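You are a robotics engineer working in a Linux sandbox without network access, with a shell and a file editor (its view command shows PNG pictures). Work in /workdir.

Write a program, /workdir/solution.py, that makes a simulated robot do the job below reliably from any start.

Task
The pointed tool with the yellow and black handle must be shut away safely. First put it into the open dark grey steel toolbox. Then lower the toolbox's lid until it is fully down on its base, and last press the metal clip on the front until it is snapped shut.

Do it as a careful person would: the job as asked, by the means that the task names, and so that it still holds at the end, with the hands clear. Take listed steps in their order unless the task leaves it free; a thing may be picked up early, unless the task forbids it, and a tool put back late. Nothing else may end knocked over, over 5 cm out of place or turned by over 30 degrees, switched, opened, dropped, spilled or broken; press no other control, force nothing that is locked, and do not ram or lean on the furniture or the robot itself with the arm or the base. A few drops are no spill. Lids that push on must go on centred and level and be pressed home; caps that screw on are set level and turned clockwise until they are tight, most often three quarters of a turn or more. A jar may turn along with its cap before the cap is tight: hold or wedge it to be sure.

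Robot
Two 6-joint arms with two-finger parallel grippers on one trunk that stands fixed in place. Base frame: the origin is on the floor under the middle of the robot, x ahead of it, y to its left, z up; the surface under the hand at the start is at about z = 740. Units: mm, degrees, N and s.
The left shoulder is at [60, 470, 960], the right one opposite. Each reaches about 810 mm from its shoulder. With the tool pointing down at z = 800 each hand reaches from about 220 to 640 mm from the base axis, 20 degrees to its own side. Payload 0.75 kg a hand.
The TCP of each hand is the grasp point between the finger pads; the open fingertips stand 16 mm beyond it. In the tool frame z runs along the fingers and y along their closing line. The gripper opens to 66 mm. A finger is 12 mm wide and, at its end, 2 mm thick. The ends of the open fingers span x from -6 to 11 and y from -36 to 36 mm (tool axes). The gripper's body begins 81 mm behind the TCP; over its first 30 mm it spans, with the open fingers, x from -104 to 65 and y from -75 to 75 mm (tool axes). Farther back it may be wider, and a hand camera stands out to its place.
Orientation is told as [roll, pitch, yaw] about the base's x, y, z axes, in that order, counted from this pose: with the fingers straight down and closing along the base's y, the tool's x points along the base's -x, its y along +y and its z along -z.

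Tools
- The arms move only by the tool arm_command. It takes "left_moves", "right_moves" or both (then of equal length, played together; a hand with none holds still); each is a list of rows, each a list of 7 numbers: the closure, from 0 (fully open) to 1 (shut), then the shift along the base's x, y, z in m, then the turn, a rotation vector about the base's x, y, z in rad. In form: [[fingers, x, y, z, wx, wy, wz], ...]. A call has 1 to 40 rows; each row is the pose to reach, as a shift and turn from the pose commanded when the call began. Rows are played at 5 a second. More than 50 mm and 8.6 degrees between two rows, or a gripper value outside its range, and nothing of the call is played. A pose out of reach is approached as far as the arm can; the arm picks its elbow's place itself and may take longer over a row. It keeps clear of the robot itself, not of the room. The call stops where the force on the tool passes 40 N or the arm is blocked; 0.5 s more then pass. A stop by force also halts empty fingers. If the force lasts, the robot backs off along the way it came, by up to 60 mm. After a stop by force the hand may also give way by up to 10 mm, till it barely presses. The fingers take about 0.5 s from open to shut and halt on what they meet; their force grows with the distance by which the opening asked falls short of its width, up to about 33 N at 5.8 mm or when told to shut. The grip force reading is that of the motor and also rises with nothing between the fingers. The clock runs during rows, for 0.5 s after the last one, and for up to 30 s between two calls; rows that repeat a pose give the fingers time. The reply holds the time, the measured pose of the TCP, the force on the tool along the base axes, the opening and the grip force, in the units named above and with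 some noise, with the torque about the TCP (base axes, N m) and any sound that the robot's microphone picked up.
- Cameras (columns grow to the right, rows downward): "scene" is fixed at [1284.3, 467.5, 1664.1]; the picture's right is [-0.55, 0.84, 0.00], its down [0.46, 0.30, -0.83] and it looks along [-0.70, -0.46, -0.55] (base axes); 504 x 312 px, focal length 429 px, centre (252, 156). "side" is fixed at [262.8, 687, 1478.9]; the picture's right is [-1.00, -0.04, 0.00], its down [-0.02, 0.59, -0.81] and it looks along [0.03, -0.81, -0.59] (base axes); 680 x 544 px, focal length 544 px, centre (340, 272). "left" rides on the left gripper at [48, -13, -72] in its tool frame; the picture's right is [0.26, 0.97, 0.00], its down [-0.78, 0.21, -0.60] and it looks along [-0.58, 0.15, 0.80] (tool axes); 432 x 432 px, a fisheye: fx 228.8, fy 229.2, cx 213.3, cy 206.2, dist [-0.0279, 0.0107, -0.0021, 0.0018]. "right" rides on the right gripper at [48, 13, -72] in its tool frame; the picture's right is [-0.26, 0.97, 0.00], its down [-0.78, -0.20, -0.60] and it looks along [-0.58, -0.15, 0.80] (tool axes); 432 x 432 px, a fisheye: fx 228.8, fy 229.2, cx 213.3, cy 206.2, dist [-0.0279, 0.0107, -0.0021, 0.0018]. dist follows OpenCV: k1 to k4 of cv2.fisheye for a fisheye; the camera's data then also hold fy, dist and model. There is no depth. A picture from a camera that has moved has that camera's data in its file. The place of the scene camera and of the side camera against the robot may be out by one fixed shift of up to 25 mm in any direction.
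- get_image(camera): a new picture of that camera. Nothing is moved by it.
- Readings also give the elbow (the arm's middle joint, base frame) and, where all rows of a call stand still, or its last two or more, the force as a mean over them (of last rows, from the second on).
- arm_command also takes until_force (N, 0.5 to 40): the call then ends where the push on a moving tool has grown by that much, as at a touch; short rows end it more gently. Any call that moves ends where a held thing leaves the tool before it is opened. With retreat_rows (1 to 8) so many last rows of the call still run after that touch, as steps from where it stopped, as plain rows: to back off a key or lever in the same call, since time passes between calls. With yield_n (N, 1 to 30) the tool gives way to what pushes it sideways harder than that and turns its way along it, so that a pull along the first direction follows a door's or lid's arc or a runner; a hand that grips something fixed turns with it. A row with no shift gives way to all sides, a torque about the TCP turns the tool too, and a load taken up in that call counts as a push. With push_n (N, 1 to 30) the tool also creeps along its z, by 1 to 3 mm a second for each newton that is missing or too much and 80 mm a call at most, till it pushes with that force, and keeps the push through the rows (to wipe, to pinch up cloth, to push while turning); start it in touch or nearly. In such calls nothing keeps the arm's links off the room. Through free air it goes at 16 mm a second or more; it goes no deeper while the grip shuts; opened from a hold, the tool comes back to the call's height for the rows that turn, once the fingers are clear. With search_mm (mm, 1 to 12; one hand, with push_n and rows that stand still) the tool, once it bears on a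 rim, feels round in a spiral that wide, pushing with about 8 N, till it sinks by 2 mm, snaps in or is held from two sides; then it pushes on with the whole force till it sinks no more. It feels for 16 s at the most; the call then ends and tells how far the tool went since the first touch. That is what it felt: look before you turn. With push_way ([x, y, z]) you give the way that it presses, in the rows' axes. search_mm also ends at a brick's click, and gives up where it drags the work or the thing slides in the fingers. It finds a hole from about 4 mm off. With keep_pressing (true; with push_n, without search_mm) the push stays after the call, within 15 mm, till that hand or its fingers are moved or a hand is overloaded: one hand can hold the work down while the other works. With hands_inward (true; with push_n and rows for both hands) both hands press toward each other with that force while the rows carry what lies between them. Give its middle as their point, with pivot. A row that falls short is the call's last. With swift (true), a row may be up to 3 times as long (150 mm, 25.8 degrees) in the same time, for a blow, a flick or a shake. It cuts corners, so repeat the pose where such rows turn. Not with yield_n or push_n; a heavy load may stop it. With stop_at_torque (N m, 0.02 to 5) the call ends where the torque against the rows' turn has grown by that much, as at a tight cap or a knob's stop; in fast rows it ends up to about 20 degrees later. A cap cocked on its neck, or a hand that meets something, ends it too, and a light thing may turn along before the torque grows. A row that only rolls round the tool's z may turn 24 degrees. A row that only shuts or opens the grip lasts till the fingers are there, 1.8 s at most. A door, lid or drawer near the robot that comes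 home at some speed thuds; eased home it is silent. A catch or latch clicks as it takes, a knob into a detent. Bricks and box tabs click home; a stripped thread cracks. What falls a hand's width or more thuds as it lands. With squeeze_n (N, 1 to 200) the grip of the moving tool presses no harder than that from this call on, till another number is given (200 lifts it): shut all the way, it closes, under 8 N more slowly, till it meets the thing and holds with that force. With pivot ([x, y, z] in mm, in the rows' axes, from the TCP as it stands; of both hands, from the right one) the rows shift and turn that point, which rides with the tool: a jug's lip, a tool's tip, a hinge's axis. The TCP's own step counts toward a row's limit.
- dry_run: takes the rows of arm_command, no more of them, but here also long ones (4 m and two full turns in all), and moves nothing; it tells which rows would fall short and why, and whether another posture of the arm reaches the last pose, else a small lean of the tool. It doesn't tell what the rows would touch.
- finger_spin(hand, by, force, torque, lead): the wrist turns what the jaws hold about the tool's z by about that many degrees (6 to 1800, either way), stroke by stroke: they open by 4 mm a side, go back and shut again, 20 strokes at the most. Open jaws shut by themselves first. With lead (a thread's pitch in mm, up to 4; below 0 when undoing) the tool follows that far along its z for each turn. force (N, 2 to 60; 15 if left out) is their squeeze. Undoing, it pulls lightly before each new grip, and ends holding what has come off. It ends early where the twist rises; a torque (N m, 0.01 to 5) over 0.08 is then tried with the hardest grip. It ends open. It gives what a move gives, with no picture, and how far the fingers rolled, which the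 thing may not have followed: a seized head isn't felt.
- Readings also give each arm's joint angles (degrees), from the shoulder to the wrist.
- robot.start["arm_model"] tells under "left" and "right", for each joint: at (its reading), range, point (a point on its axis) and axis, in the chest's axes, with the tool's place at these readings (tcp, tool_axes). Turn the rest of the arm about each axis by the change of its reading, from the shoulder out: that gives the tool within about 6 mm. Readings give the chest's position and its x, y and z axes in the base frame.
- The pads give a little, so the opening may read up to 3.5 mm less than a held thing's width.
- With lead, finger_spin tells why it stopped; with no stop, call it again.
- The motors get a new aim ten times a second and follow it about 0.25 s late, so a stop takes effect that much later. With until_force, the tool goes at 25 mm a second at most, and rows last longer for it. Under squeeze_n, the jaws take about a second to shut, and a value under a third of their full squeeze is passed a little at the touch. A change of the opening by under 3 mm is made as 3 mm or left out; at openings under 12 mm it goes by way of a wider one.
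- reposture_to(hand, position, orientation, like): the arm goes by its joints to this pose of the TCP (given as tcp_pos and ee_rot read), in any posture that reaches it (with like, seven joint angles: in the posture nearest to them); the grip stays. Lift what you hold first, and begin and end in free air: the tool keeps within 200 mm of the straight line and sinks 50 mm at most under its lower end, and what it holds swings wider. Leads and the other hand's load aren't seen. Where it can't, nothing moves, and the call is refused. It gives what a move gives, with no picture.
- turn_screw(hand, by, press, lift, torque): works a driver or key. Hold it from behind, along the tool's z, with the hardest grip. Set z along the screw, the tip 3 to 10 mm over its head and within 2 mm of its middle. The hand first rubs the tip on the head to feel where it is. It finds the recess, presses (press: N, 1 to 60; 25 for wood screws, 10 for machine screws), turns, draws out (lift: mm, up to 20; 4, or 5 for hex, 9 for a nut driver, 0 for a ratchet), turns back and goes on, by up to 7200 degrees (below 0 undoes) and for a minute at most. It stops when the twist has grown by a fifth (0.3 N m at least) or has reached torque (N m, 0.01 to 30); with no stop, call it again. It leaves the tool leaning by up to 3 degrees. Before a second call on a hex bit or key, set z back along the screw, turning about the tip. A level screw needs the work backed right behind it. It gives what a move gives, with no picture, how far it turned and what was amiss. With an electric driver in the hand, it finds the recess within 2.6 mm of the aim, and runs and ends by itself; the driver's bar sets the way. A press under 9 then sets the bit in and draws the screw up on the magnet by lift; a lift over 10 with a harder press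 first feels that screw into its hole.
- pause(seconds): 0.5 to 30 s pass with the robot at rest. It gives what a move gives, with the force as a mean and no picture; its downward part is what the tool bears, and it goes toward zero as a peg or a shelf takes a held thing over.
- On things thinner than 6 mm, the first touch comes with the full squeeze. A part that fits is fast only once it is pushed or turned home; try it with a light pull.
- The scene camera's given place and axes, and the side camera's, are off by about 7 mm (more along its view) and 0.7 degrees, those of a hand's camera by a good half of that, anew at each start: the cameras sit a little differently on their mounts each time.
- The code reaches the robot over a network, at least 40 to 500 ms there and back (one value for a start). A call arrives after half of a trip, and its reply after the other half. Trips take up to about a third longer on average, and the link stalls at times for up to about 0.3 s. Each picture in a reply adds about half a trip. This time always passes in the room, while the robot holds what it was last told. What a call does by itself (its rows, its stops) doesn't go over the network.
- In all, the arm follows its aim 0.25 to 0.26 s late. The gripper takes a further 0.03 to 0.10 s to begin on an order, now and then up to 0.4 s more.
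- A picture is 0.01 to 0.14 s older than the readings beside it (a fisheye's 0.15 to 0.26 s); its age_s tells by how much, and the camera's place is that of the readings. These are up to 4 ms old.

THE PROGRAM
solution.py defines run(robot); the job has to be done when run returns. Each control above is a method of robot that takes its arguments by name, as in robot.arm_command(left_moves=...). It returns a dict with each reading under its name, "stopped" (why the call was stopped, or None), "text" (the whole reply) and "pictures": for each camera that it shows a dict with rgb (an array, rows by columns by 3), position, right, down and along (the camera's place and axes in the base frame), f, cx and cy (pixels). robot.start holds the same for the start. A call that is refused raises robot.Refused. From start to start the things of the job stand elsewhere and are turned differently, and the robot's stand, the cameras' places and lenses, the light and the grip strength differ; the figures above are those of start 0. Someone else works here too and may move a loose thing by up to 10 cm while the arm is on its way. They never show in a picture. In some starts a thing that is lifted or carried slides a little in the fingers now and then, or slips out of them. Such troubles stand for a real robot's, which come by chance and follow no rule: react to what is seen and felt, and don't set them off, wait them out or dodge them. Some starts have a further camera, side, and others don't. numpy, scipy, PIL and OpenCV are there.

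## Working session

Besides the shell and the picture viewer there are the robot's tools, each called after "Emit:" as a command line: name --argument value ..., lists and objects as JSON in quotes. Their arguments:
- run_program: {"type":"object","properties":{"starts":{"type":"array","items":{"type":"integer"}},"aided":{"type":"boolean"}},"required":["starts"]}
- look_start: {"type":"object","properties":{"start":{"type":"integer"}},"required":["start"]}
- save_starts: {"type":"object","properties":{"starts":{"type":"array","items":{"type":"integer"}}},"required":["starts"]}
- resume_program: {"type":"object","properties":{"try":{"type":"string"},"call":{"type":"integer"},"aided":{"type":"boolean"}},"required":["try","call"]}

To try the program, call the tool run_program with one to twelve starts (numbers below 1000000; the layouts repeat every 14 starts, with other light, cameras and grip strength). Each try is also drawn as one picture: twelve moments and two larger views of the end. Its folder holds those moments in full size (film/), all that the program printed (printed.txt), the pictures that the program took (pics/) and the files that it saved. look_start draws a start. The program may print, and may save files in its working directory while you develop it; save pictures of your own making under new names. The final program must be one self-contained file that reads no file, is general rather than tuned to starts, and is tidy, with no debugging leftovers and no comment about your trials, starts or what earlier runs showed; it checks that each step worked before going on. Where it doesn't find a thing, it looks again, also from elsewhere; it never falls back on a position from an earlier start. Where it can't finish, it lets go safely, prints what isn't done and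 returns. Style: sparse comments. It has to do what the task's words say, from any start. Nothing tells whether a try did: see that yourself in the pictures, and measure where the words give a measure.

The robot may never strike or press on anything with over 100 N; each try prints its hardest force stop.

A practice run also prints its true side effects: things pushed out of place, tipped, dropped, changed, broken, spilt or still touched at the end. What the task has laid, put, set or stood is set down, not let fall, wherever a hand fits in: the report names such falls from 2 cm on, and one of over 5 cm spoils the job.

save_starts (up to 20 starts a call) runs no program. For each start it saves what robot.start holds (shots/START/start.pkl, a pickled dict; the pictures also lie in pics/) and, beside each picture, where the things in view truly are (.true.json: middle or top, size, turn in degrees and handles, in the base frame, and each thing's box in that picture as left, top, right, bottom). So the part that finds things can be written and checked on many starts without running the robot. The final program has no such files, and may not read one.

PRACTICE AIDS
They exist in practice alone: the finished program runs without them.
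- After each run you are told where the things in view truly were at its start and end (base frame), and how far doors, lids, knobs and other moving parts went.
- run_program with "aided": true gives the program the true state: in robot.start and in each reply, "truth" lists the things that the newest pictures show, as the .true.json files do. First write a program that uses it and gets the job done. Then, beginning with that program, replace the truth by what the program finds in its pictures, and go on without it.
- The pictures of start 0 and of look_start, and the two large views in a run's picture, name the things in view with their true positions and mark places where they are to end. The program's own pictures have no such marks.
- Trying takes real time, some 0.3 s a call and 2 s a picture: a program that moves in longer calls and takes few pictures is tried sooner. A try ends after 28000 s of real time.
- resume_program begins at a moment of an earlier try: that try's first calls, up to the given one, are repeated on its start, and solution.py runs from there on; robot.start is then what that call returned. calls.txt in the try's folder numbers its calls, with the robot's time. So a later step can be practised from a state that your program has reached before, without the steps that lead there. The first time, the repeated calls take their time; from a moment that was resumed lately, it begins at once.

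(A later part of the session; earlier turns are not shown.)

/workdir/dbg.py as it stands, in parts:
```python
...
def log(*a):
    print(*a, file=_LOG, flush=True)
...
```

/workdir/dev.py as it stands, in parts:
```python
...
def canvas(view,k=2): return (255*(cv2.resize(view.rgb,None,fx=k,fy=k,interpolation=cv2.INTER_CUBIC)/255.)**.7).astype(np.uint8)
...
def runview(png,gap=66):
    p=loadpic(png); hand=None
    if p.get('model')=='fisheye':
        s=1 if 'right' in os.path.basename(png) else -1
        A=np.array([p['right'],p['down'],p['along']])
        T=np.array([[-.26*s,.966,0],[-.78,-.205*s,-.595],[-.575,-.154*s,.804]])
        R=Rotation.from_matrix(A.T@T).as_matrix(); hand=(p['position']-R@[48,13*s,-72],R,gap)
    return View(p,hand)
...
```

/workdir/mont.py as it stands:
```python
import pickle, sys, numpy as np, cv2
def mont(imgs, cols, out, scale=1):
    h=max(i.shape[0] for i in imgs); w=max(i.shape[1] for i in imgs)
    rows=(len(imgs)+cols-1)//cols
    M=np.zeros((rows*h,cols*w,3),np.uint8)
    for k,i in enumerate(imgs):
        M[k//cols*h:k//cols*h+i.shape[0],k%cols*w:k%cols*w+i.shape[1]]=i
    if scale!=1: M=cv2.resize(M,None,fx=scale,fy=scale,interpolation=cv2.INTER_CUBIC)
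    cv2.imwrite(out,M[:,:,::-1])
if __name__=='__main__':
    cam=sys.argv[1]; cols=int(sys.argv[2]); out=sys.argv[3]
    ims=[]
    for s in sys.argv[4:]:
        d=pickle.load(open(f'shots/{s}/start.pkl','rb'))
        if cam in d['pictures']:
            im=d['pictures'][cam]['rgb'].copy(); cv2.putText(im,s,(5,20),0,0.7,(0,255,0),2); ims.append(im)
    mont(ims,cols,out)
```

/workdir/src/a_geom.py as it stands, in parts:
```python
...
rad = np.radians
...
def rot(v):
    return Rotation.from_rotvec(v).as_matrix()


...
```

```bash
cd /workdir; cat > lg.sh <<'E'
# lg.sh run [from-pattern] [to-pattern]
sed 's/np.float64//g; s/array//g; s/\. / /g; s/\.\]/]/g; s/\[ */[/g; s/  */ /g; s/ mount.*//' runs/$1/log.txt | sed -n "/${2:-.}/,/${3:-^cpu}/p" | cut -c1-150
E
sh lg.sh 010_start4
```

```text
 SEARCH 0.45 [452.4 -88.2 730.6] -6.8
 SEARCH 0.41 [454 -97.3 728.5] -6.6
 BOX 3 left [466 -109 738] yaw -6.8 tilt [-1 0.5 -3 ] [(105, 0.43)]
 BOX 4 right [463 -109 735] yaw -6.8 tilt [3.2 -0.8 -4.4] [(105, 0.46)]
 5 r t18 p[413 -256 1023] err[-3 -1 3] gap66 F[-1 0 5] oF[-2 2 -1] st460 q[31 4 92 1 74 -53]
 STAY 0.45
 SEARCH 0.45 [452.4 -88.2 730.7] -6.9
== follow_box False
 BOX 7 right [457 -104 738] yaw -6.8 tilt [4.8 0.1 -4.3] [(105, 0.43)]
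 TOOL None
== tool_is_in False
 TOOL [430 231 751] [-89 46 1] 0.5 0
 9 l t29 p[408 235 898] err[-3 -2 10] gap66 F[1 -1 6] oF[-2 -2 2] st441 q[34 18 98 0 64 10]
 10 l t31 p[411 237 887] err[-1 0 -1] gap66 F[1 -2 6] oF[-2 -1 2] st440 q[34 19 98 -1 63 10]
 BOX 11 left [457 -105 740] yaw -6.8 tilt [-0.3 0.1 -1.8] [(105, 0.39)]
 TOOL [434 211 752] [-90 44 -3] 2.8 [-32.7 -15.1 135.6]
 12 l t34 p[412 233 807] err[-0 3 -0] gap53 F[3 -2 6] oF[-2 -1 1] st390 q[31 23 111 10 36 0]
 TOOL [433 208 750] [-89 46 -1] 0.6 [-19.8 -6.2 62.7]
 14 l t37 p[411 225 766] err[-3 4 -4] gap53 F[-11 5 6] oF[-2 -1 2] st392 q[32 30 111 13 30 -4]
 15 l t39 p[414 220 769] err[1 -1 -1] gap53 F[-11 6 3] oF[-1 -1 0] st396 q[32 30 110 13 31 -3]
 TOOL [433 208 751] [-89 46 -1] 0.8 [-18.8 -0.3 22.9]
 17 l t41 p[415 219 761] err[-1 1 4] gap53 F[-14 9 15] oF[-2 -1 1] st397 q[32 31 109 13 30 -3]
 TOOL [433 207 751] [-89 46 -1] 1.6 [-19.5 -0.3 14.1]
 19 l t43 p[416 218 761] err[1 0 3] gap53 F[-21 13 22] oF[-1 -1 1] st398 q[32 31 109 13 30 -3]
 TOOL [433 207 751] [-89 46 -1] 1.2 [-18.2 -0.2 14 ]
 21 l t46 p[420 217 759] err[0 0 0] gap21 F[-5 5 12] oF[-2 -1 1] st400 q[32 32 108 13 29 -3]
 22 l t49 p[409 224 836] err[-7 -2 -22] gap21 F[-1 0 -11] oF[-3 -2 0] st401 q[32 20 108 10 42 0]
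 TOOL [425 214 828] [-89 45 2] 0.8 [-18.1 -0.2 11.3]
 HELD left [-18.1 -0 11.3] [99 0 -17]
== pick None
 24 l t54 p[395 88 998] err[6 -1 13] gap21 F[-10 7 2] oF[-1 -1 0] st350 q[32 18 121 126 62 -57]
 25 l t56 p[391 89 987] err[1 -1 2] gap21 F[-9 2 5] oF[-1 -1 -0] st350 q[32 21 121 124 65 -59]
 TOOL [411 81 987] [-100 2 -2] 2.7 [-18.4 0.4 12.6]
 HELD left [-18.4 0 12.6] [98 0 -19]
 28 r t68 p[428 -45 988] err[1 0 1] gap66 F[-10 -11 4] oF[-3 1 3] st432 q[32 31 100 112 66 135]
 TOOL [404 90 991] [-99 -5 -14] 6.4 [-24.8 -3.1 133.5]
 30 r t71 p[426 34 990] err[0 -2 -3] gap66 F[-11 -14 2] oF[-2 -0 2] st483 q[39 39 86 114 61 132]
 31 r t72 p[426 36 993] err[0 0 0] gap66 F[-10 -12 3] oF[-2 1 2] st486 q[39 39 84 113 61 132]
 TOOL [408 91 989] [-98 -12 -15] 5.5 [-15 2.7 55.8]
 33 r t76 p[429 88 990] err[1 -1 -2] gap66 F[-13 -17 3] oF[-2 1 4] st533 q[42 48 68 108 58 140]
 TOOL [409 92 987] [-98 -12 -17] 7.0 [-18.7 1 6 ]
 35 r t79 p[429 88 988] err[0 0 0] gap21 F[-6 -10 2] oF[-2 1 2] st533 q[43 48 68 108 58 140]
 36 l t81 p[391 89 986] err[0 0 0] gap66 F[-4 0 0] oF[-5 -8 2] st351 q[32 21 120 124 66 -59]
 37 l t84 p[375 196 979] err[2 -1 -6] gap66 F[11 -4 -8] oF[-4 -7 3] st292 q[15 15 134 111 77 -59]
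 TOOL [409 93 986] [-98 -11 -15] 5.5 [-18.6 -1.1 5.2]
 HELD right [-18.6 -0 5.2] [-100 0 1]
== hand_over None
 PLACE [30 -60 21.9] z [27.6 -0.8 -96.1] x [0.2 100 -0.8]
 39 r t95 p[456 -160 910] err[0 -2 -11] gap21 F[14 17 -1] oF[8 -1 -8] st507 q[44 30 78 -15 69 140]
 40 r t96 p[456 -158 921] err[-0 -0 -0] gap21 F[11 12 -2] oF[6 -1 -9] st497 q[44 27 81 -17 65 143]
 STAY 0.43
 SEARCH 0.43 [453.2 -87.5 733.3] -6.9
== follow_box False
 BOX 42 right [459 -116 736] yaw -6.8 tilt [3.7 0.5 -3.1] [(105, 0.41)]
 TOOL [455 -176 920] [-2 -100 3] 1.2 [-17.1 0.1 3.4]
 HELD right [-17.1 0 3.4] [-100 0 6]
 PLACE [30 -80 19.2] z [27.5 -6.5 -95.9] x [1.8 99.8 -6.2]
 44 r t107 p[454 -182 917] err[-2 5 1] gap21 F[11 16 -2] oF[5 -1 -7] st486 q[43 25 85 -19 65 144]
 45 r t108 p[455 -188 916] err[-0 -1 0] gap21 F[11 14 -1] oF[5 -2 -7] st484 q[42 25 86 -19 65 144]
 46 r t111 p[481 -199 849] err[2 0 19] gap21 F[3 4 5] oF[4 -1 -6] st471 q[39 31 89 -21 52 145]
 47 r t112 p[478 -204 825] err[-1 -5 -5] gap21 F[-10 -10 1] oF[4 -1 -6] st472 q[39 34 89 -22 52 146]
 48 r t114 p[481 -199 831] err[1 1 0] gap21 F[-12 -14 -0] oF[3 -2 -7] st477 q[40 34 87 -21 54 145]
 BOX 49 right [459 -116 736] yaw -6.8 tilt [0 0 0] [(105, 0.0)]
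 50 r t117 p[481 -197 785] err[1 3 4] gap21 F[-4 -4 4] oF[3 -2 -5] st468 q[38 38 90 -20 44 149]
 51 r t118 p[482 -198 784] err[2 2 4] gap21 F[-1 -2 6] oF[3 -1 -5] st468 q[38 38 90 -20 44 150]
 52 r t120 p[483 -199 782] err[3 0 2] gap21 F[1 -0 10] oF[2 -1 -6] st468 q[38 38 90 -20 44 150]
 53 r t121 p[483 -199 782] err[3 0 2] gap21 F[1 -1 10] oF[4 -0 -4] st468 q[38 38 90 -20 44 149]
 54 r t124 p[479 -201 762] err[0 -2 6] gap21 F[-0 -1 22] oF[3 0 -5] st467 q[38 40 90 -21 42 150]
 55 r t126 p[484 -202 764] err[0 0 0] gap34 F[2 -5 19] oF[3 -0 -4] st468 q[38 40 90 -21 42 150]
 56 r t128 p[469 -206 765] err[-15 -6 -34] gap36 F[11 10 -8] oF[3 -0 -4] st466 q[38 40 91 -19 46 149]
 57 r t130 p[458 -190 913] err[1 2 -4] gap36 F[-1 -3 -8] oF[3 -1 -3] st482 q[41 24 86 -16 63 145]
== put_down None
 58 r t138 p[417 -257 1030] err[5 6 9] gap66 F[9 7 -1] oF[2 -0 -3] st480 q[31 7 86 -1 81 -51]
 59 r t140 p[409 -261 1024] err[-3 1 2] gap66 F[13 11 6] oF[3 -0 -3] st455 q[31 3 94 -0 73 -52]
 STAY 0.45
 SEARCH 0.45 [452.3 -88.3 729.9] -6.8
== follow_box False
 BOX 61 right [460 -106 740] yaw -6.8 tilt [4.7 -0.8 -4.6] [(105, 0.44)]
 TOOL [469 -214 754] [-21 -98 -0] 0.3 [-7 -11.3 279.8]
== tool_is_in True
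== stow_tool None
 62 l t152 p[314 400 1062] err[4 0 2] gap66 F[12 -1 6] oF[7 6 1] st404 q[15 -17 108 1 91 13]
 63 r t156 p[541 -400 1104] err[1 -0 5] gap66 F[-19 3 -4] oF[10 -1 4] st530 q[-15 29 69 74 101 -85]
 STAY 0.44
 SEARCH 0.44 [453.4 -87.3 731.9] -6.9
== follow_box False
 BOX 65 right [454 -104 734] yaw -6.8 tilt [1.7 2.2 -4.3] [(105, 0.58)]
 66 r t164 p[604 -386 1074] err[-2 -3 -1] gap66 F[-27 0 -4] oF[8 -1 2] st575 q[-12 45 48 78 100 -82]
 67 r t166 p[606 -384 1074] err[0 -1 -1] gap66 F[-25 1 -2] oF[7 -1 1] st577 q[-11 46 47 78 100 -82]
 BOX 68 right [454 -104 734] yaw -6.8 tilt [0 0 0] [(105, 0.0)]
 69 r t168 p[605 -380 1056] err[3 3 -18] gap66 F[27 -1 -1] oF[6 -1 1] st559 q[-11 43 56 79 96 -84]
 70 r t170 p[602 -383 1073] err[1 -0 0] gap66 F[21 -1 -1] oF[6 -1 1] st558 q[-12 41 57 80 96 -84]
 71 r t172 p[606 -320 1053] err[-2 -1 2] gap66 F[24 -0 -1] oF[6 -1 0] st547 q[-5 40 62 80 88 -87]
 72 r t177 p[460 -302 1063] err[0 -0 13] gap66 F[14 4 5] oF[5 -1 1] st415 q[18 -7 105 14 48 -80]
 73 r t181 p[376 -291 998] err[-4 1 10] gap66 F[3 1 4] oF[5 -0 -1] st281 q[52 -14 136 -74 47 18]
 74 r t184 p[352 -286 934] err[-0 2 -0] gap66 F[2 3 4] oF[4 -1 1] st235 q[63 3 146 -96 63 56]
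 BOX 75 right [466 -103 751] yaw -6.8 tilt [5.7 5.1 -2.3] [(5, 0.48), (8, 0.39), (11, 0.38), (14, 0.36)]
 76 r t188 p[355 -286 933] err[-1 -0 -4] gap66 F[-3 5 2] oF[3 -1 1] st222 q[64 15 148 -109 79 68]
 77 r t190 p[355 -287 932] err[-1 -2 -5] gap66 F[-3 -0 -6] oF[4 -0 0] st222 q[64 15 148 -109 79 68]
 78 r t191 p[356 -288 935] err[0 -2 -2] gap66 F[-5 -5 -7] oF[5 -1 -0] st224 q[64 15 148 -108 80 67]
 HEARD 79 heard: thud
 79 r t198 p[302 -277 925] err[4 2 7] gap66 F[3 6 -8] oF[3 -1 0] st219 q[78 18 149 -95 86 72]
 80 r t200 p[281 -274 961] err[-2 1 0] gap66 F[2 11 -10] oF[3 -0 -0] st218 q[84 8 149 -89 87 62]
 81 r t206 p[416 -252 1035] err[-2 -3 -1] gap66 F[-8 -6 -2] oF[2 -1 -1] st472 q[32 5 89 -0 77 -50]
 STAY 0.33
 SEARCH 0.33 [450.7 -86.9 733.3] -6.6
== follow_box False
 BOX 83 right [472 -114 745] yaw -6.8 tilt [4.1 -4.7 -4.9] [(0, 0.35), (105, 0.23)]
== lower_lid None
 84 r t216 p[264 -155 896] err[1 -2 6] gap66 F[2 3 7] oF[2 0 0] st385 q[67 10 112 -22 58 80]
 STAY 0.38
 SEARCH 0.38 [452 -88.6 732.3] -6.6
== follow_box False
 BOX 86 right [464 -114 741] yaw -6.8 tilt [4.5 1.4 -5.1] [(0, 0.48)]
 LATCH 70.0
 87 r t223 p[262 -152 853] err[0 3 2] gap66 F[1 4 6] oF[2 -1 -0] st365 q[70 15 117 -32 50 93]
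 88 r t224 p[261 -155 850] err[-1 -0 -1] gap66 F[-0 5 5] oF[2 -0 -0] st361 q[70 15 118 -33 49 93]
 89 r t226 p[276 -159 820] err[1 -1 0] gap66 F[0 3 6] oF[2 -1 -0] st356 q[67 19 119 -36 43 95]
 90 r t232 p[277 -157 819] err[0 0 0] gap32 F[3 10 1] oF[2 0 -0] st356 q[67 19 119 -37 42 96]
 91 r t237 p[316 -161 866] err[-10 2 -8] gap29 F[-3 9 -4] oF[1 0 0] st359 q[67 15 119 -51 48 103]
 92 r t239 p[322 -166 867] err[0 0 0] gap66 F[2 9 -3] oF[1 -0 0] st359 q[66 15 119 -52 48 103]
 93 r t241 p[282 -163 918] err[3 -3 -5] gap66 F[2 -2 -9] oF[1 0 0] st365 q[73 8 117 -45 60 98]
== swing_clip None
 94 r t246 p[468 -230 1037] err[-3 3 4] gap66 F[-17 -12 -10] oF[1 1 0] st548 q[30 24 62 2 95 2]
 STAY 0.37
 SEARCH 0.37 [450.7 -89.5 732.4] -6.5
== follow_box False
 BOX 96 right [468 -108 749] yaw -6.8 tilt [2.1 -5.3 -5.7] [(0, 0.44)]
 97 r t253 p[474 -231 957] err[2 -1 -11] gap0 F[16 12 2] oF[1 -0 -1] st490 q[30 20 83 0 69 -1]
 98 r t254 p[472 -229 968] err[-0 0 0] gap0 F[16 12 4] oF[0 -0 0] st488 q[30 18 84 0 68 -0]
 99 r t256 p[471 -228 960] err[-1 1 4] gap0 F[14 9 3] oF[1 -1 0] st482 q[30 18 86 -0 66 0]
 100 r t258 p[471 -228 958] err[0 0 2] gap0 F[11 9 3] oF[1 0 0] st481 q[30 18 86 -0 65 0]
 101 r t260 p[470 -228 955] err[-0 -0 1] gap0 F[11 8 3] oF[1 -0 0] st479 q[30 18 87 -0 64 0]
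 102 r t261 p[471 -228 953] err[0 0 3] gap0 F[9 7 5] oF[1 -0 0] st478 q[31 18 87 -0 64 0]
 103 r t263 p[470 -228 950] err[-0 -0 1] gap0 F[9 5 5] oF[0 -1 -0] st476 q[31 18 88 -0 63 0]
 104 r t264 p[471 -228 950] err[1 1 4] gap0 F[8 8 10] oF[1 -0 0] st475 q[31 18 88 -0 63 0]
 105 r t266 p[472 -227 950] err[0 0 4] gap0 F[7 4 13] oF[0 0 0] st474 q[31 18 88 -0 62 0]
 106 r t268 p[472 -227 950] err[0 0 4] gap0 F[6 5 16] oF[0 -0 1] st473 q[31 18 88 -0 62 0]
 107 r t269 p[472 -227 950] err[0 0 4] gap0 F[5 4 18] oF[1 -1 -0] st471 q[31 17 89 -0 61 0]
 108 r t271 p[473 -227 950] err[1 0 4] gap0 F[3 2 21] oF[1 1 -1] st470 q[30 17 89 -0 60 0]
 109 r t273 p[473 -227 950] err[0 0 4] gap0 F[3 2 24] oF[1 -1 0] st470 q[30 17 90 -0 60 0]
== hold_lid None
 110 l t277 p[259 -116 908] err[-1 7 -5] gap66 F[-5 17 3] oF[0 0 22] st500 q[77 34 80 -40 31 56]
 STAY 0.36
 SEARCH 0.36 [451 -89.3 733.3] -6.4
== follow_box False
 BOX 112 left [449 -109 739] yaw -6.8 tilt [0.8 1.8 -2.1] [(0, 0.59)]
 LATCH 16.0
 113 l t284 p[268 -150 889] err[-1 -4 1] gap10 F[-6 18 3] oF[-2 -0 21] st526 q[77 42 70 -41 31 56]
 114 l t286 p[271 -148 888] err[1 -2 -1] gap10 F[1 -7 2] oF[-2 -2 21] st525 q[77 42 71 -43 31 58]
 115 l t288 p[307 -147 886] err[-1 3 -2] gap10 F[-7 14 4] oF[-3 -2 21] st534 q[74 44 68 -38 30 50]
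 116 l t290 p[308 -149 887] err[-2 -1 1] gap10 F[-10 20 2] oF[-2 -1 20] st535 q[73 44 67 -37 30 49]
 117 l t291 p[308 -150 887] err[-3 -2 0] gap10 F[-12 23 3] oF[-3 -1 20] st537 q[73 45 66 -36 30 48]
 118 l t292 p[308 -151 887] err[-3 -1 0] gap10 F[-14 25 3] oF[-2 -1 19] st538 q[73 45 66 -36 30 48]
 119 l t294 p[309 -152 887] err[-2 -1 -0] gap10 F[-16 26 4] oF[-2 -2 19] st539 q[73 45 66 -35 30 47]
 HEARD 120 heard: click
 120 l t295 p[311 -155 887] err[-1 -2 0] gap10 F[-19 30 4] oF[-2 -2 20] st542 q[73 46 64 -34 31 46]
 121 l t298 p[265 -123 894] err[14 5 -19] gap10 F[8 -20 -7] oF[-4 -2 20] st505 q[78 37 78 -45 31 60]
 122 l t300 p[265 -122 893] err[0 0 0] gap66 F[6 -16 -7] oF[-3 -2 19] st505 q[78 37 78 -46 31 61]
 BOX 123 left [450 -109 739] yaw -6.8 tilt [1 2 -2.2] [(0, 0.63)]
 LATCH 0.0
== snap_clip None
 124 l t304 p[231 -88 946] err[2 -3 5] gap66 F[6 -18 -5] oF[-4 -2 18] st475 q[81 26 88 -46 34 63]
 125 r t306 p[469 -216 952] err[0 0 0] gap41 F[-2 7 21] oF[5 -15 -5] st468 q[32 17 90 1 59 0]
 126 r t308 p[455 -239 982] err[3 -13 -37] gap43 F[-1 -0 -10] oF[5 -14 -5] st476 q[30 14 88 -0 69 0]
 127 l t312 p[312 399 1075] err[2 -0 15] gap66 F[1 -1 -7] oF[3 3 -6] st408 q[15 -19 107 0 92 16]
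 128 r t317 p[314 -398 1074] err[3 3 14] gap66 F[10 6 7] oF[3 -2 -5] st409 q[16 -18 106 -1 91 16]
cpu 60.538004353
```

```bash
cd /workdir && sh lg.sh 010_start10 | grep -v "STAY\|SEARCH\|follow_box" | cut -c1-110 | sed 's/ q\[.*//' | sed -n '8,24p;36,200p'; python3 -c "
from mont import mont; import cv2,glob
mont([cv2.imread(f)[:,:,::-1] for f in ('runs/010_start4/fit_007_right.jpg','runs/010_start4/room.png','runs/010_start4/fit_061_right.jpg','runs/010_start4/fit_075_right.jpg','runs/010_start4/fit_083_right.jpg','runs/010_start4/fit_096_right.jpg')],3,'v/a.png',.6)"
```

```text
 9 l t29 p[478 298 886] err[-2 1 4] gap66 F[3 0 6] oF[-2 -6 0] st450
 BOX 10 left [531 -44 749] yaw -35.0 tilt [4.3 1.1 2.2] [(105, 0.46)]
 TOOL [500 261 757] [-93 36 -3] 0.4 [-26.2 0.1 132.8]
 11 l t32 p[476 284 815] err[-1 2 3] gap53 F[2 2 5] oF[-2 -5 0] st415
 12 l t34 p[474 282 811] err[-1 -1 -1] gap53 F[-3 -0 2] oF[-1 -4 1] st414
 TOOL [502 267 755] [-94 35 -2] 1.0 [-21.6 3.6 60.7]
 14 l t36 p[478 279 773] err[-4 -2 -2] gap53 F[-10 -3 5] oF[-2 -4 0] st419
 15 l t37 p[482 277 775] err[1 -2 0] gap53 F[-9 -3 5] oF[-2 -3 0] st421
 TOOL [503 267 755] [-94 35 -2] 0.2 [-19.7 1.7 24.9]
 17 l t40 p[484 277 766] err[-2 1 4] gap53 F[-15 -4 16] oF[-0 -5 0] st423
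 TOOL [503 267 755] [-94 35 -2] 0.9 [-19.4 -0.9 14.8]
 STOP 19 stopped in row 3 (left hand): the force on the tool passed its limit at 40 N (the readings are from a
 19 l t41 p[484 277 766] err[-2 1 4] gap53 F[-4 -2 4] oF[4 11 7] st423
 TOOL [503 267 755] [-94 35 -2] 1.4 [-19.3 -1.1 14.8]
 21 l t44 p[485 276 766] err[0 0 0] gap22 F[7 3 2] oF[3 7 4] st423
 22 l t46 p[474 288 851] err[-5 -3 -14] gap21 F[-0 -1 -11] oF[2 6 3] st425
 TOOL [494 277 840] [-92 38 -4] 0.7 [-20.3 -0.2 15.5]
 33 r t70 p[424 -1 987] err[1 -0 -2] gap66 F[1 7 -4] oF[-3 -0 3] st444
 TOOL [407 54 985] [-99 10 10] 3.9 [-18.9 3.1 53.1]
 35 r t73 p[424 42 988] err[2 -5 5] gap66 F[-2 -17 3] oF[-4 -0 3] st466
 36 r t74 p[426 47 984] err[1 1 1] gap66 F[-2 -17 3] oF[-4 -1 3] st472
 TOOL None
 38 r t77 p[427 48 980] err[0 0 0] gap22 F[-1 -11 2] oF[-3 0 2] st472
 39 l t79 p[392 88 986] err[0 0 0] gap66 F[-3 -1 1] oF[0 -9 2] st354
 40 l t81 p[376 193 976] err[3 -2 -9] gap66 F[12 2 -10] oF[-1 -8 2] st298
 TOOL [406 53 984] [-99 13 10] 4.4 [-20.4 -0.3 2 ]
 HELD right [-20.4 -0 2 ] [-100 0 3]
== hand_over None
 PLACE [40 -140 18.2] z [40.1 -7.5 -91.3] x [-24.6 -96.9 -2.8]
 43 r t95 p[464 -156 926] err[-3 -1 5] gap22 F[1 6 4] oF[5 2 -6] st535
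 BOX 45 right [533 -42 738] yaw -35.0 tilt [-2 -3.4 0.7] [(105, 0.54)]
 TOOL [479 -143 922] [76 64 -4] 1.3 [-19.9 0.6 2.1]
 HELD right [-19.9 0 2.1] [-100 0 4]
 PLACE [40 -140 18.1] z [40.4 -6.4 -91.3] x [-24.2 -97 -3.9]
 47 r t106 p[465 -156 916] err[-1 1 0] gap21 F[0 8 4] oF[3 0 -5] st530
 48 r t109 p[486 -183 832] err[3 -2 1] gap21 F[-3 -8 2] oF[3 0 -4] st511
 49 r t110 p[485 -182 830] err[2 -2 -1] gap21 F[-4 -19 2] oF[3 2 -5] st512
 BOX 50 right [533 -42 738] yaw -35.0 tilt [0 0 0] [(105, 0.0)]
 51 r t112 p[486 -178 786] err[-1 2 5] gap21 F[1 3 5] oF[3 1 -5] st507
 52 r t114 p[485 -178 781] err[-1 1 -0] gap21 F[1 5 3] oF[4 1 -4] st504
 53 r t116 p[491 -181 769] err[5 2 13] gap21 F[-1 -13 17] oF[2 1 -3] st505
 54 r t118 p[494 -182 771] err[0 0 0] gap35 F[1 -10 17] oF[3 1 -5] st506
 55 r t119 p[484 -184 772] err[-7 -8 -34] gap36 F[5 12 -8] oF[3 0 -4] st505
 56 r t122 p[461 -154 908] err[-1 2 -5] gap36 F[0 -2 -8] oF[1 1 -4] st526
== put_down None
 57 r t126 p[438 -170 1032] err[0 9 8] gap66 F[6 19 4] oF[2 0 -3] st521
 58 r t128 p[433 -177 1023] err[0 -0 -1] gap66 F[5 20 5] oF[2 1 -3] st510
 BOX 60 right [535 -41 743] yaw -35.0 tilt [-3 -2.9 0.1] [(105, 0.56)]
 TOOL [520 -165 754] [72 69 1] 1.3 [-15.6 -33.4 280.5]
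== tool_is_in True
== stow_tool None
 61 l t140 p[313 402 1065] err[2 3 5] gap66 F[10 5 6] oF[3 11 1] st405
 62 r t145 p[475 -331 1136] err[-3 -2 12] gap66 F[-12 -8 -6] oF[8 5 4] st464
 63 r t146 p[481 -332 1129] err[1 1 5] gap66 F[-0 1 5] oF[7 4 4] st463
 BOX 65 right [536 -47 747] yaw -35.0 tilt [-4.3 0.8 0.2] [(105, 0.46)]
 66 r t154 p[546 -356 1110] err[-3 0 -2] gap66 F[-15 -6 -6] oF[6 3 2] st500
 67 r t155 p[549 -359 1112] err[1 -1 0] gap66 F[-13 -5 -4] oF[5 4 2] st503
 BOX 68 right [537 -48 750] yaw -35.0 tilt [-4.1 2.5 0.8] [(105, 0.42)]
 69 r t158 p[552 -361 1105] err[5 1 -9] gap66 F[14 6 4] oF[5 3 0] st499
 70 r t159 p[550 -360 1109] err[3 1 -4] gap66 F[16 9 3] oF[6 1 1] st498
 71 r t160 p[548 -360 1115] err[0 -1 1] gap66 F[18 9 5] oF[5 3 1] st498
 72 r t163 p[565 -310 1083] err[-5 -4 16] gap66 F[2 0 6] oF[5 2 -0] st491
 73 r t164 p[571 -310 1061] err[-0 0 -6] gap66 F[-13 -10 -5] oF[4 2 0] st492
 74 r t166 p[571 -309 1066] err[-0 1 -1] gap66 F[-3 -3 1] oF[4 2 0] st495
 75 r t171 p[452 -223 1067] err[2 3 2] gap66 F[4 10 6] oF[3 3 0] st455
 76 r t174 p[378 -178 1005] err[-4 -2 1] gap66 F[-0 2 2] oF[4 1 0] st441
 77 r t177 p[359 -164 950] err[1 -2 1] gap66 F[-2 3 2] oF[3 1 0] st439
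 BOX 78 right [531 -51 738] yaw -35.0 tilt [0.7 -1.7 2.7] [(5, 0.44), (8, 0.46), (11, 0.48), (14, 0.5)]
 79 r t182 p[349 -165 921] err[3 -2 -4] gap66 F[5 -12 1] oF[2 1 -0] st448
 80 r t183 p[348 -164 922] err[2 -2 -3] gap66 F[8 -15 -2] oF[3 1 -0] st450
 81 r t189 p[301 -124 913] err[-1 4 7] gap66 F[8 -14 4] oF[3 1 -1] st472
 82 r t191 p[286 -113 934] err[1 -0 -17] gap66 F[1 -1 -9] oF[1 2 -0] st482
 83 r t196 p[430 -180 1027] err[-3 4 3] gap66 F[6 20 6] oF[3 1 0] st516
 BOX 85 right [538 -44 745] yaw -35.0 tilt [-4.1 -4.2 0.2] [(0, 0.52), (105, 0.34)]
== lower_lid None
 86 r t206 p[312 -399 1073] err[0 2 13] gap66 F[7 10 4] oF[2 1 0] st405
 87 l t210 p[320 33 885] err[-5 3 -6] gap66 F[-10 6 3] oF[6 9 3] st441
 BOX 89 left [528 -31 743] yaw -35.0 tilt [2.6 -1.6 3.4] [(0, 0.55)]
 LATCH 70.0
 90 l t217 p[331 28 856] err[-1 -1 2] gap66 F[-13 5 2] oF[4 6 2] st450
 91 l t219 p[341 19 822] err[-0 -0 0] gap66 F[-12 6 4] oF[3 5 2] st459
 92 l t223 p[341 17 822] err[0 0 0] gap32 F[-12 5 2] oF[3 5 0] st461
 STOP 93 stopped in row 21 (left hand): the held thing left the tool; the commanded pose is now the measured o
 93 l t228 p[379 -6 866] err[-5 2 -10] gap28 F[-2 1 0] oF[1 -1 -1] st469
 94 l t230 p[379 -6 866] err[0 0 0] gap66 F[3 -3 1] oF[0 -0 -2] st469
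 95 l t232 p[353 21 914] err[3 2 -9] gap66 F[14 -6 -6] oF[0 -0 -1] st446
== swing_clip None
 96 r t236 p[482 -160 1031] err[2 -3 -5] gap66 F[-5 -17 -6] oF[10 -5 -5] st526
 BOX 98 right [537 -47 750] yaw -35.0 tilt [-4.8 -5.7 0.5] [(0, 0.51)]
 99 r t243 p[483 -156 972] err[-0 3 4] gap0 F[2 3 7] oF[9 -5 -4] st500
 100 r t245 p[480 -159 955] err[-1 -2 -1] gap0 F[3 12 12] oF[8 -4 -4] st489
 101 r t247 p[480 -159 955] err[0 -0 4] gap0 F[2 9 14] oF[8 -3 -4] st488
 102 r t248 p[480 -159 955] err[0 0 4] gap0 F[-0 -1 11] oF[7 -2 -4] st487
 103 r t250 p[480 -158 955] err[0 1 4] gap0 F[1 3 17] oF[7 -2 -3] st487
 104 r t251 p[480 -158 954] err[0 -0 4] gap0 F[1 4 20] oF[6 -3 -3] st485
 105 r t253 p[481 -158 954] err[0 0 4] gap0 F[1 1 23] oF[5 -3 -4] st484
== hold_lid None
 106 l t257 p[320 25 930] err[0 -1 13] gap66 F[-7 5 3] oF[1 -1 21] st418
 107 l t259 p[320 24 920] err[1 -1 3] gap66 F[-2 0 5] oF[0 -2 20] st418
 BOX 109 left [529 -27 737] yaw -35.0 tilt [-1.5 -1.5 1.1] [(0, 0.52)]
 LATCH 14.0
 110 l t266 p[342 18 885] err[-3 -2 -1] gap10 F[-13 8 1] oF[-0 -4 19] st438
 111 l t267 p[346 18 886] err[0 1 0] gap10 F[-11 9 2] oF[-0 -4 20] st441
 112 l t270 p[376 -3 886] err[-0 1 -0] gap10 F[-15 8 1] oF[-1 -5 19] st472
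 113 l t271 p[377 -5 886] err[-1 -1 0] gap9 F[-23 11 5] oF[-0 -4 18] st474
 HEARD 114 heard: click
 114 l t272 p[380 -6 884] err[0 0 -1] gap10 F[-18 7 3] oF[-2 -5 18] st477
 115 l t275 p[325 28 898] err[4 3 -14] gap10 F[12 -8 -6] oF[-1 -6 17] st429
 116 l t277 p[324 28 898] err[0 0 0] gap66 F[12 -9 -5] oF[-2 -6 18] st429
 BOX 117 left [524 -23 733] yaw -35.0 tilt [-0.2 -1 1.5] [(0, 0.56)]
 LATCH 0.0
== snap_clip None
 118 l t280 p[281 38 954] err[5 -3 5] gap66 F[12 -9 -4] oF[-1 -6 17] st422
 119 r t282 p[490 -168 956] err[0 0 0] gap41 F[5 -7 16] oF[12 -8 -4] st483
 120 r t284 p[458 -175 981] err[-13 1 -40] gap43 F[0 2 -8] oF[10 -8 -4] st483
 121 l t288 p[307 402 1068] err[-4 -0 8] gap66 F[2 -1 -8] oF[2 5 -6] st401
 122 r t292 p[311 -397 1074] err[-1 3 14] gap66 F[7 10 7] oF[4 -0 -5] st406
cpu 68.67834600699999
```

View /workdir/v/a.png

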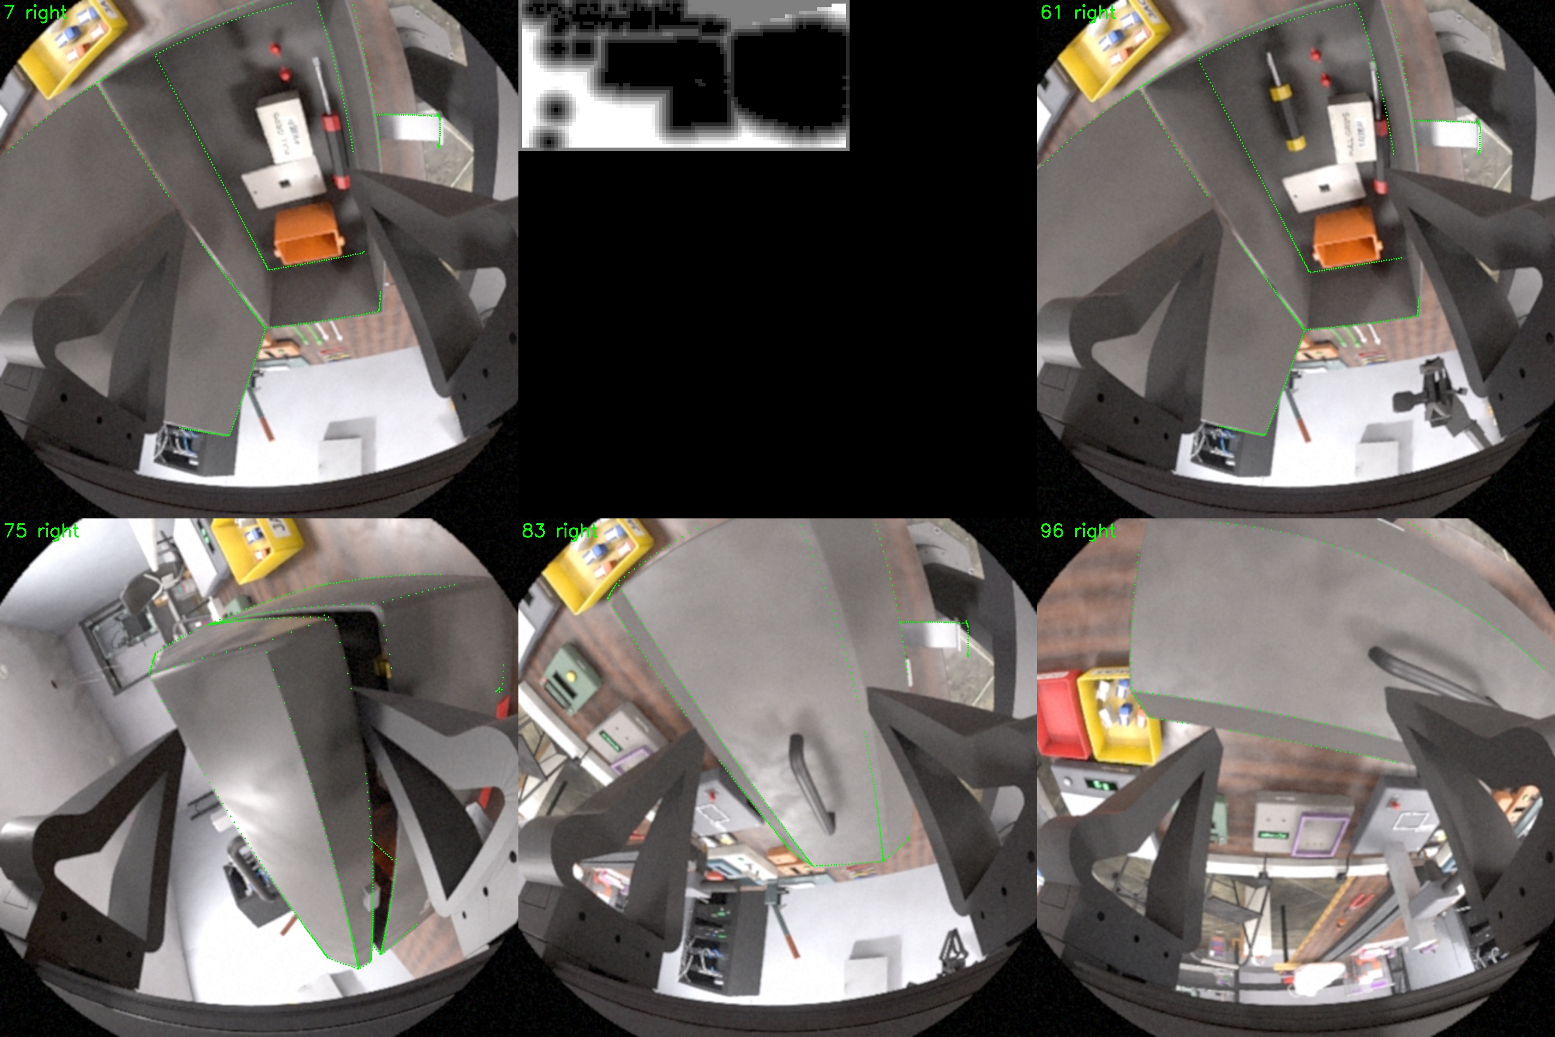

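```bash
cd /workdir && grep -h "HELD left" runs/010_start*/log.txt; grep -h "BOX 1[01] left" runs/010_start*/log.txt; sed -n 9,22p runs/010_start0/log.txt | cut -c1-140; ls runs/010_start10/pics | head -20 | tr '\n' ' '; cat > t12.py <<'E'
from dev import *
ims=[]
for r,n,tilt,mount in (('010_start10',18,[4.3,1.1,2.2],None),('010_start4',18,[-.3,.1,-1.8],None)):
    f=sorted(glob.glob(f'runs/{r}/pics/{n:03d}*left.png'))[0]; v=runview(f,53); R=rot(rad(tilt))@v.hand[1]; print(r,100*R[2]); ims.append(canvas(v,2))
mont(ims,2,'v/a.png',.8)
E
python3 t12.py
```

```text
  HELD left [-22.1   0.    5.4] [100.  -0.   5.]
  HELD left [-23.5   0.    5.8] [100.  -0.  10.]
  HELD left [-20.3  -0.   15.5] [ 99.   0. -14.]
  HELD left [-19.9   0.   14.8] [ 99.   0. -13.]
  HELD left [-18.1  -0.   11.3] [ 99.   0. -17.]
  HELD left [-18.4   0.   12.6] [ 98.   0. -19.]
  BOX 11 left [ 485. -138.  741.] yaw -34.5 tilt [-1.1 -1.7  2.2] [(105, 0.5)] mount [  3.2  -1.3 -10.4] 1.01
  BOX 10 left [531. -44. 749.] yaw -35.0 tilt [4.3 1.1 2.2] [(105, 0.46)] mount [ 3.6 -2.9 -2.3] 1.02
  BOX 11 left [ 457. -105.  740.] yaw -6.8 tilt [-0.3  0.1 -1.8] [(105, 0.39)] mount [-1.5 -0.9 -0.3] 0.97
  BOX 7 right [ 485. -137.  742.] yaw -34.5 tilt [-1.3 -1.4  1.5] [(105, 0.5)] mount [-1.6 -2.8 -1.6] 0.94
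  TOOL None
== tool_is_in False
  TOOL [435. 172. 751.] [-66.  75.  -0.] 0.4 0
 9 l t28 p[409. 206. 897.] err[-4.  1. 10.] gap66 F[1. 1. 5.] oF[-4. -8. -2.] st433 q[ 35.  17. 100.   6.  56. -20.]
 10 l t29 p[412. 206. 886.] err[-1.  2. -0.] gap66 F[1. 1. 5.] oF[-3. -6. -1.] st431 q[ 35.  18. 101.   4.  54. -18.]
  BOX 11 left [ 485. -138.  741.] yaw -34.5 tilt [-1.1 -1.7  2.2] [(105, 0.5)] mount [  3.2  -1.3 -10.4] 1.01
  TOOL [416. 171. 753.] [-68.  73.  -4.] 4.7 [ -3.1 -18.5 136.2]
 12 l t32 p[401. 187. 807.] err[-4.  0. -3.] gap53 F[-13.   1.   3.] oF[-2. -6. -1.] st454 q[ 40.  32.  94.  -0.  56. -10.]
 13 l t34 p[404. 183. 811.] err[ 0. -1.  1.] gap53 F[-14.   3.   2.] oF[-2. -5. -1.] st459 q[ 40.  32.  93.   0.  57. -10.]
  TOOL [414. 173. 756.] [-69.  72.  -2.] 8.9 [-13.9  -0.8  54.5]
 15 l t36 p[403. 184. 781.] err[ 3. -0.  4.] gap53 F[2. 1. 5.] oF[-3. -6. -0.] st452 q[40. 35. 95.  0. 52. -9.]
 16 l t37 p[401. 186. 776.] err[-0. -0. -1.] gap53 F[-5. -0.  4.] oF[-2. -6. -0.] st451 q[40. 36. 95.  0. 52. -9.]
  TOOL [418. 172. 751.] [-66.  75.  -3.] 1.8 [-22.4   2.1  24.2]
000_left.json 000_left.png 000_right.json 000_right.png 000_scene.json 000_scene.png 000_side.json 000_side.png 001_scene.json 001_scene.png 002_side.json 002_side.png 003_left.json 003_left.png 005_right.json 005_right.png 008_side.json 008_side.png 009_right.json 009_right.png Traceback (most recent call last):
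  File "/workdir/t12.py", line 4, in <module>
    f=sorted(glob.glob(f'runs/{r}/pics/{n:03d}*left.png'))[0]; v=runview(f,53); R=rot(rad(tilt))@v.hand[1]; print(r,100*R[2]); ims.append(canvas(v,2))
      ~~~~~~~~~~~~~~~~~~~~~~~~~~~~~~~~~~~~~~~~~~~~~~~~~~~~^^^
IndexError: list index out of range
```

```bash
cd /workdir && ls runs/010_start10/pics/*left.png | head -8 | tr '\n' ' '; cat > t12.py <<'E'
from dev import *
ims=[]
for r,tilt in (('010_start10',[4.3,1.1,2.2]),('010_start4',[-.3,.1,-1.8])):
    f=sorted(glob.glob(f'runs/{r}/pics/*left.png'))[5]; v=runview(f,53); R=rot(rad(tilt))@v.hand[1]; print(f,v.hand[0],100*R[2]); ims.append(canvas(v,2))
mont(ims,2,'v/a.png',.8)
E
python3 t12.py
```

```text
runs/010_start10/pics/000_left.png runs/010_start10/pics/003_left.png runs/010_start10/pics/013_left.png runs/010_start10/pics/017_left.png runs/010_start10/pics/020_left.png runs/010_start10/pics/023_left.png runs/010_start10/pics/025_left.png runs/010_start10/pics/029_left.png runs/010_start10/pics/023_left.png [484.2 277.9 765.6] [-17.2 -14.2 -97.5]
runs/010_start4/pics/023_left.png [415.1 219.5 761.2] [-17.2 -14.1 -97.5]
```

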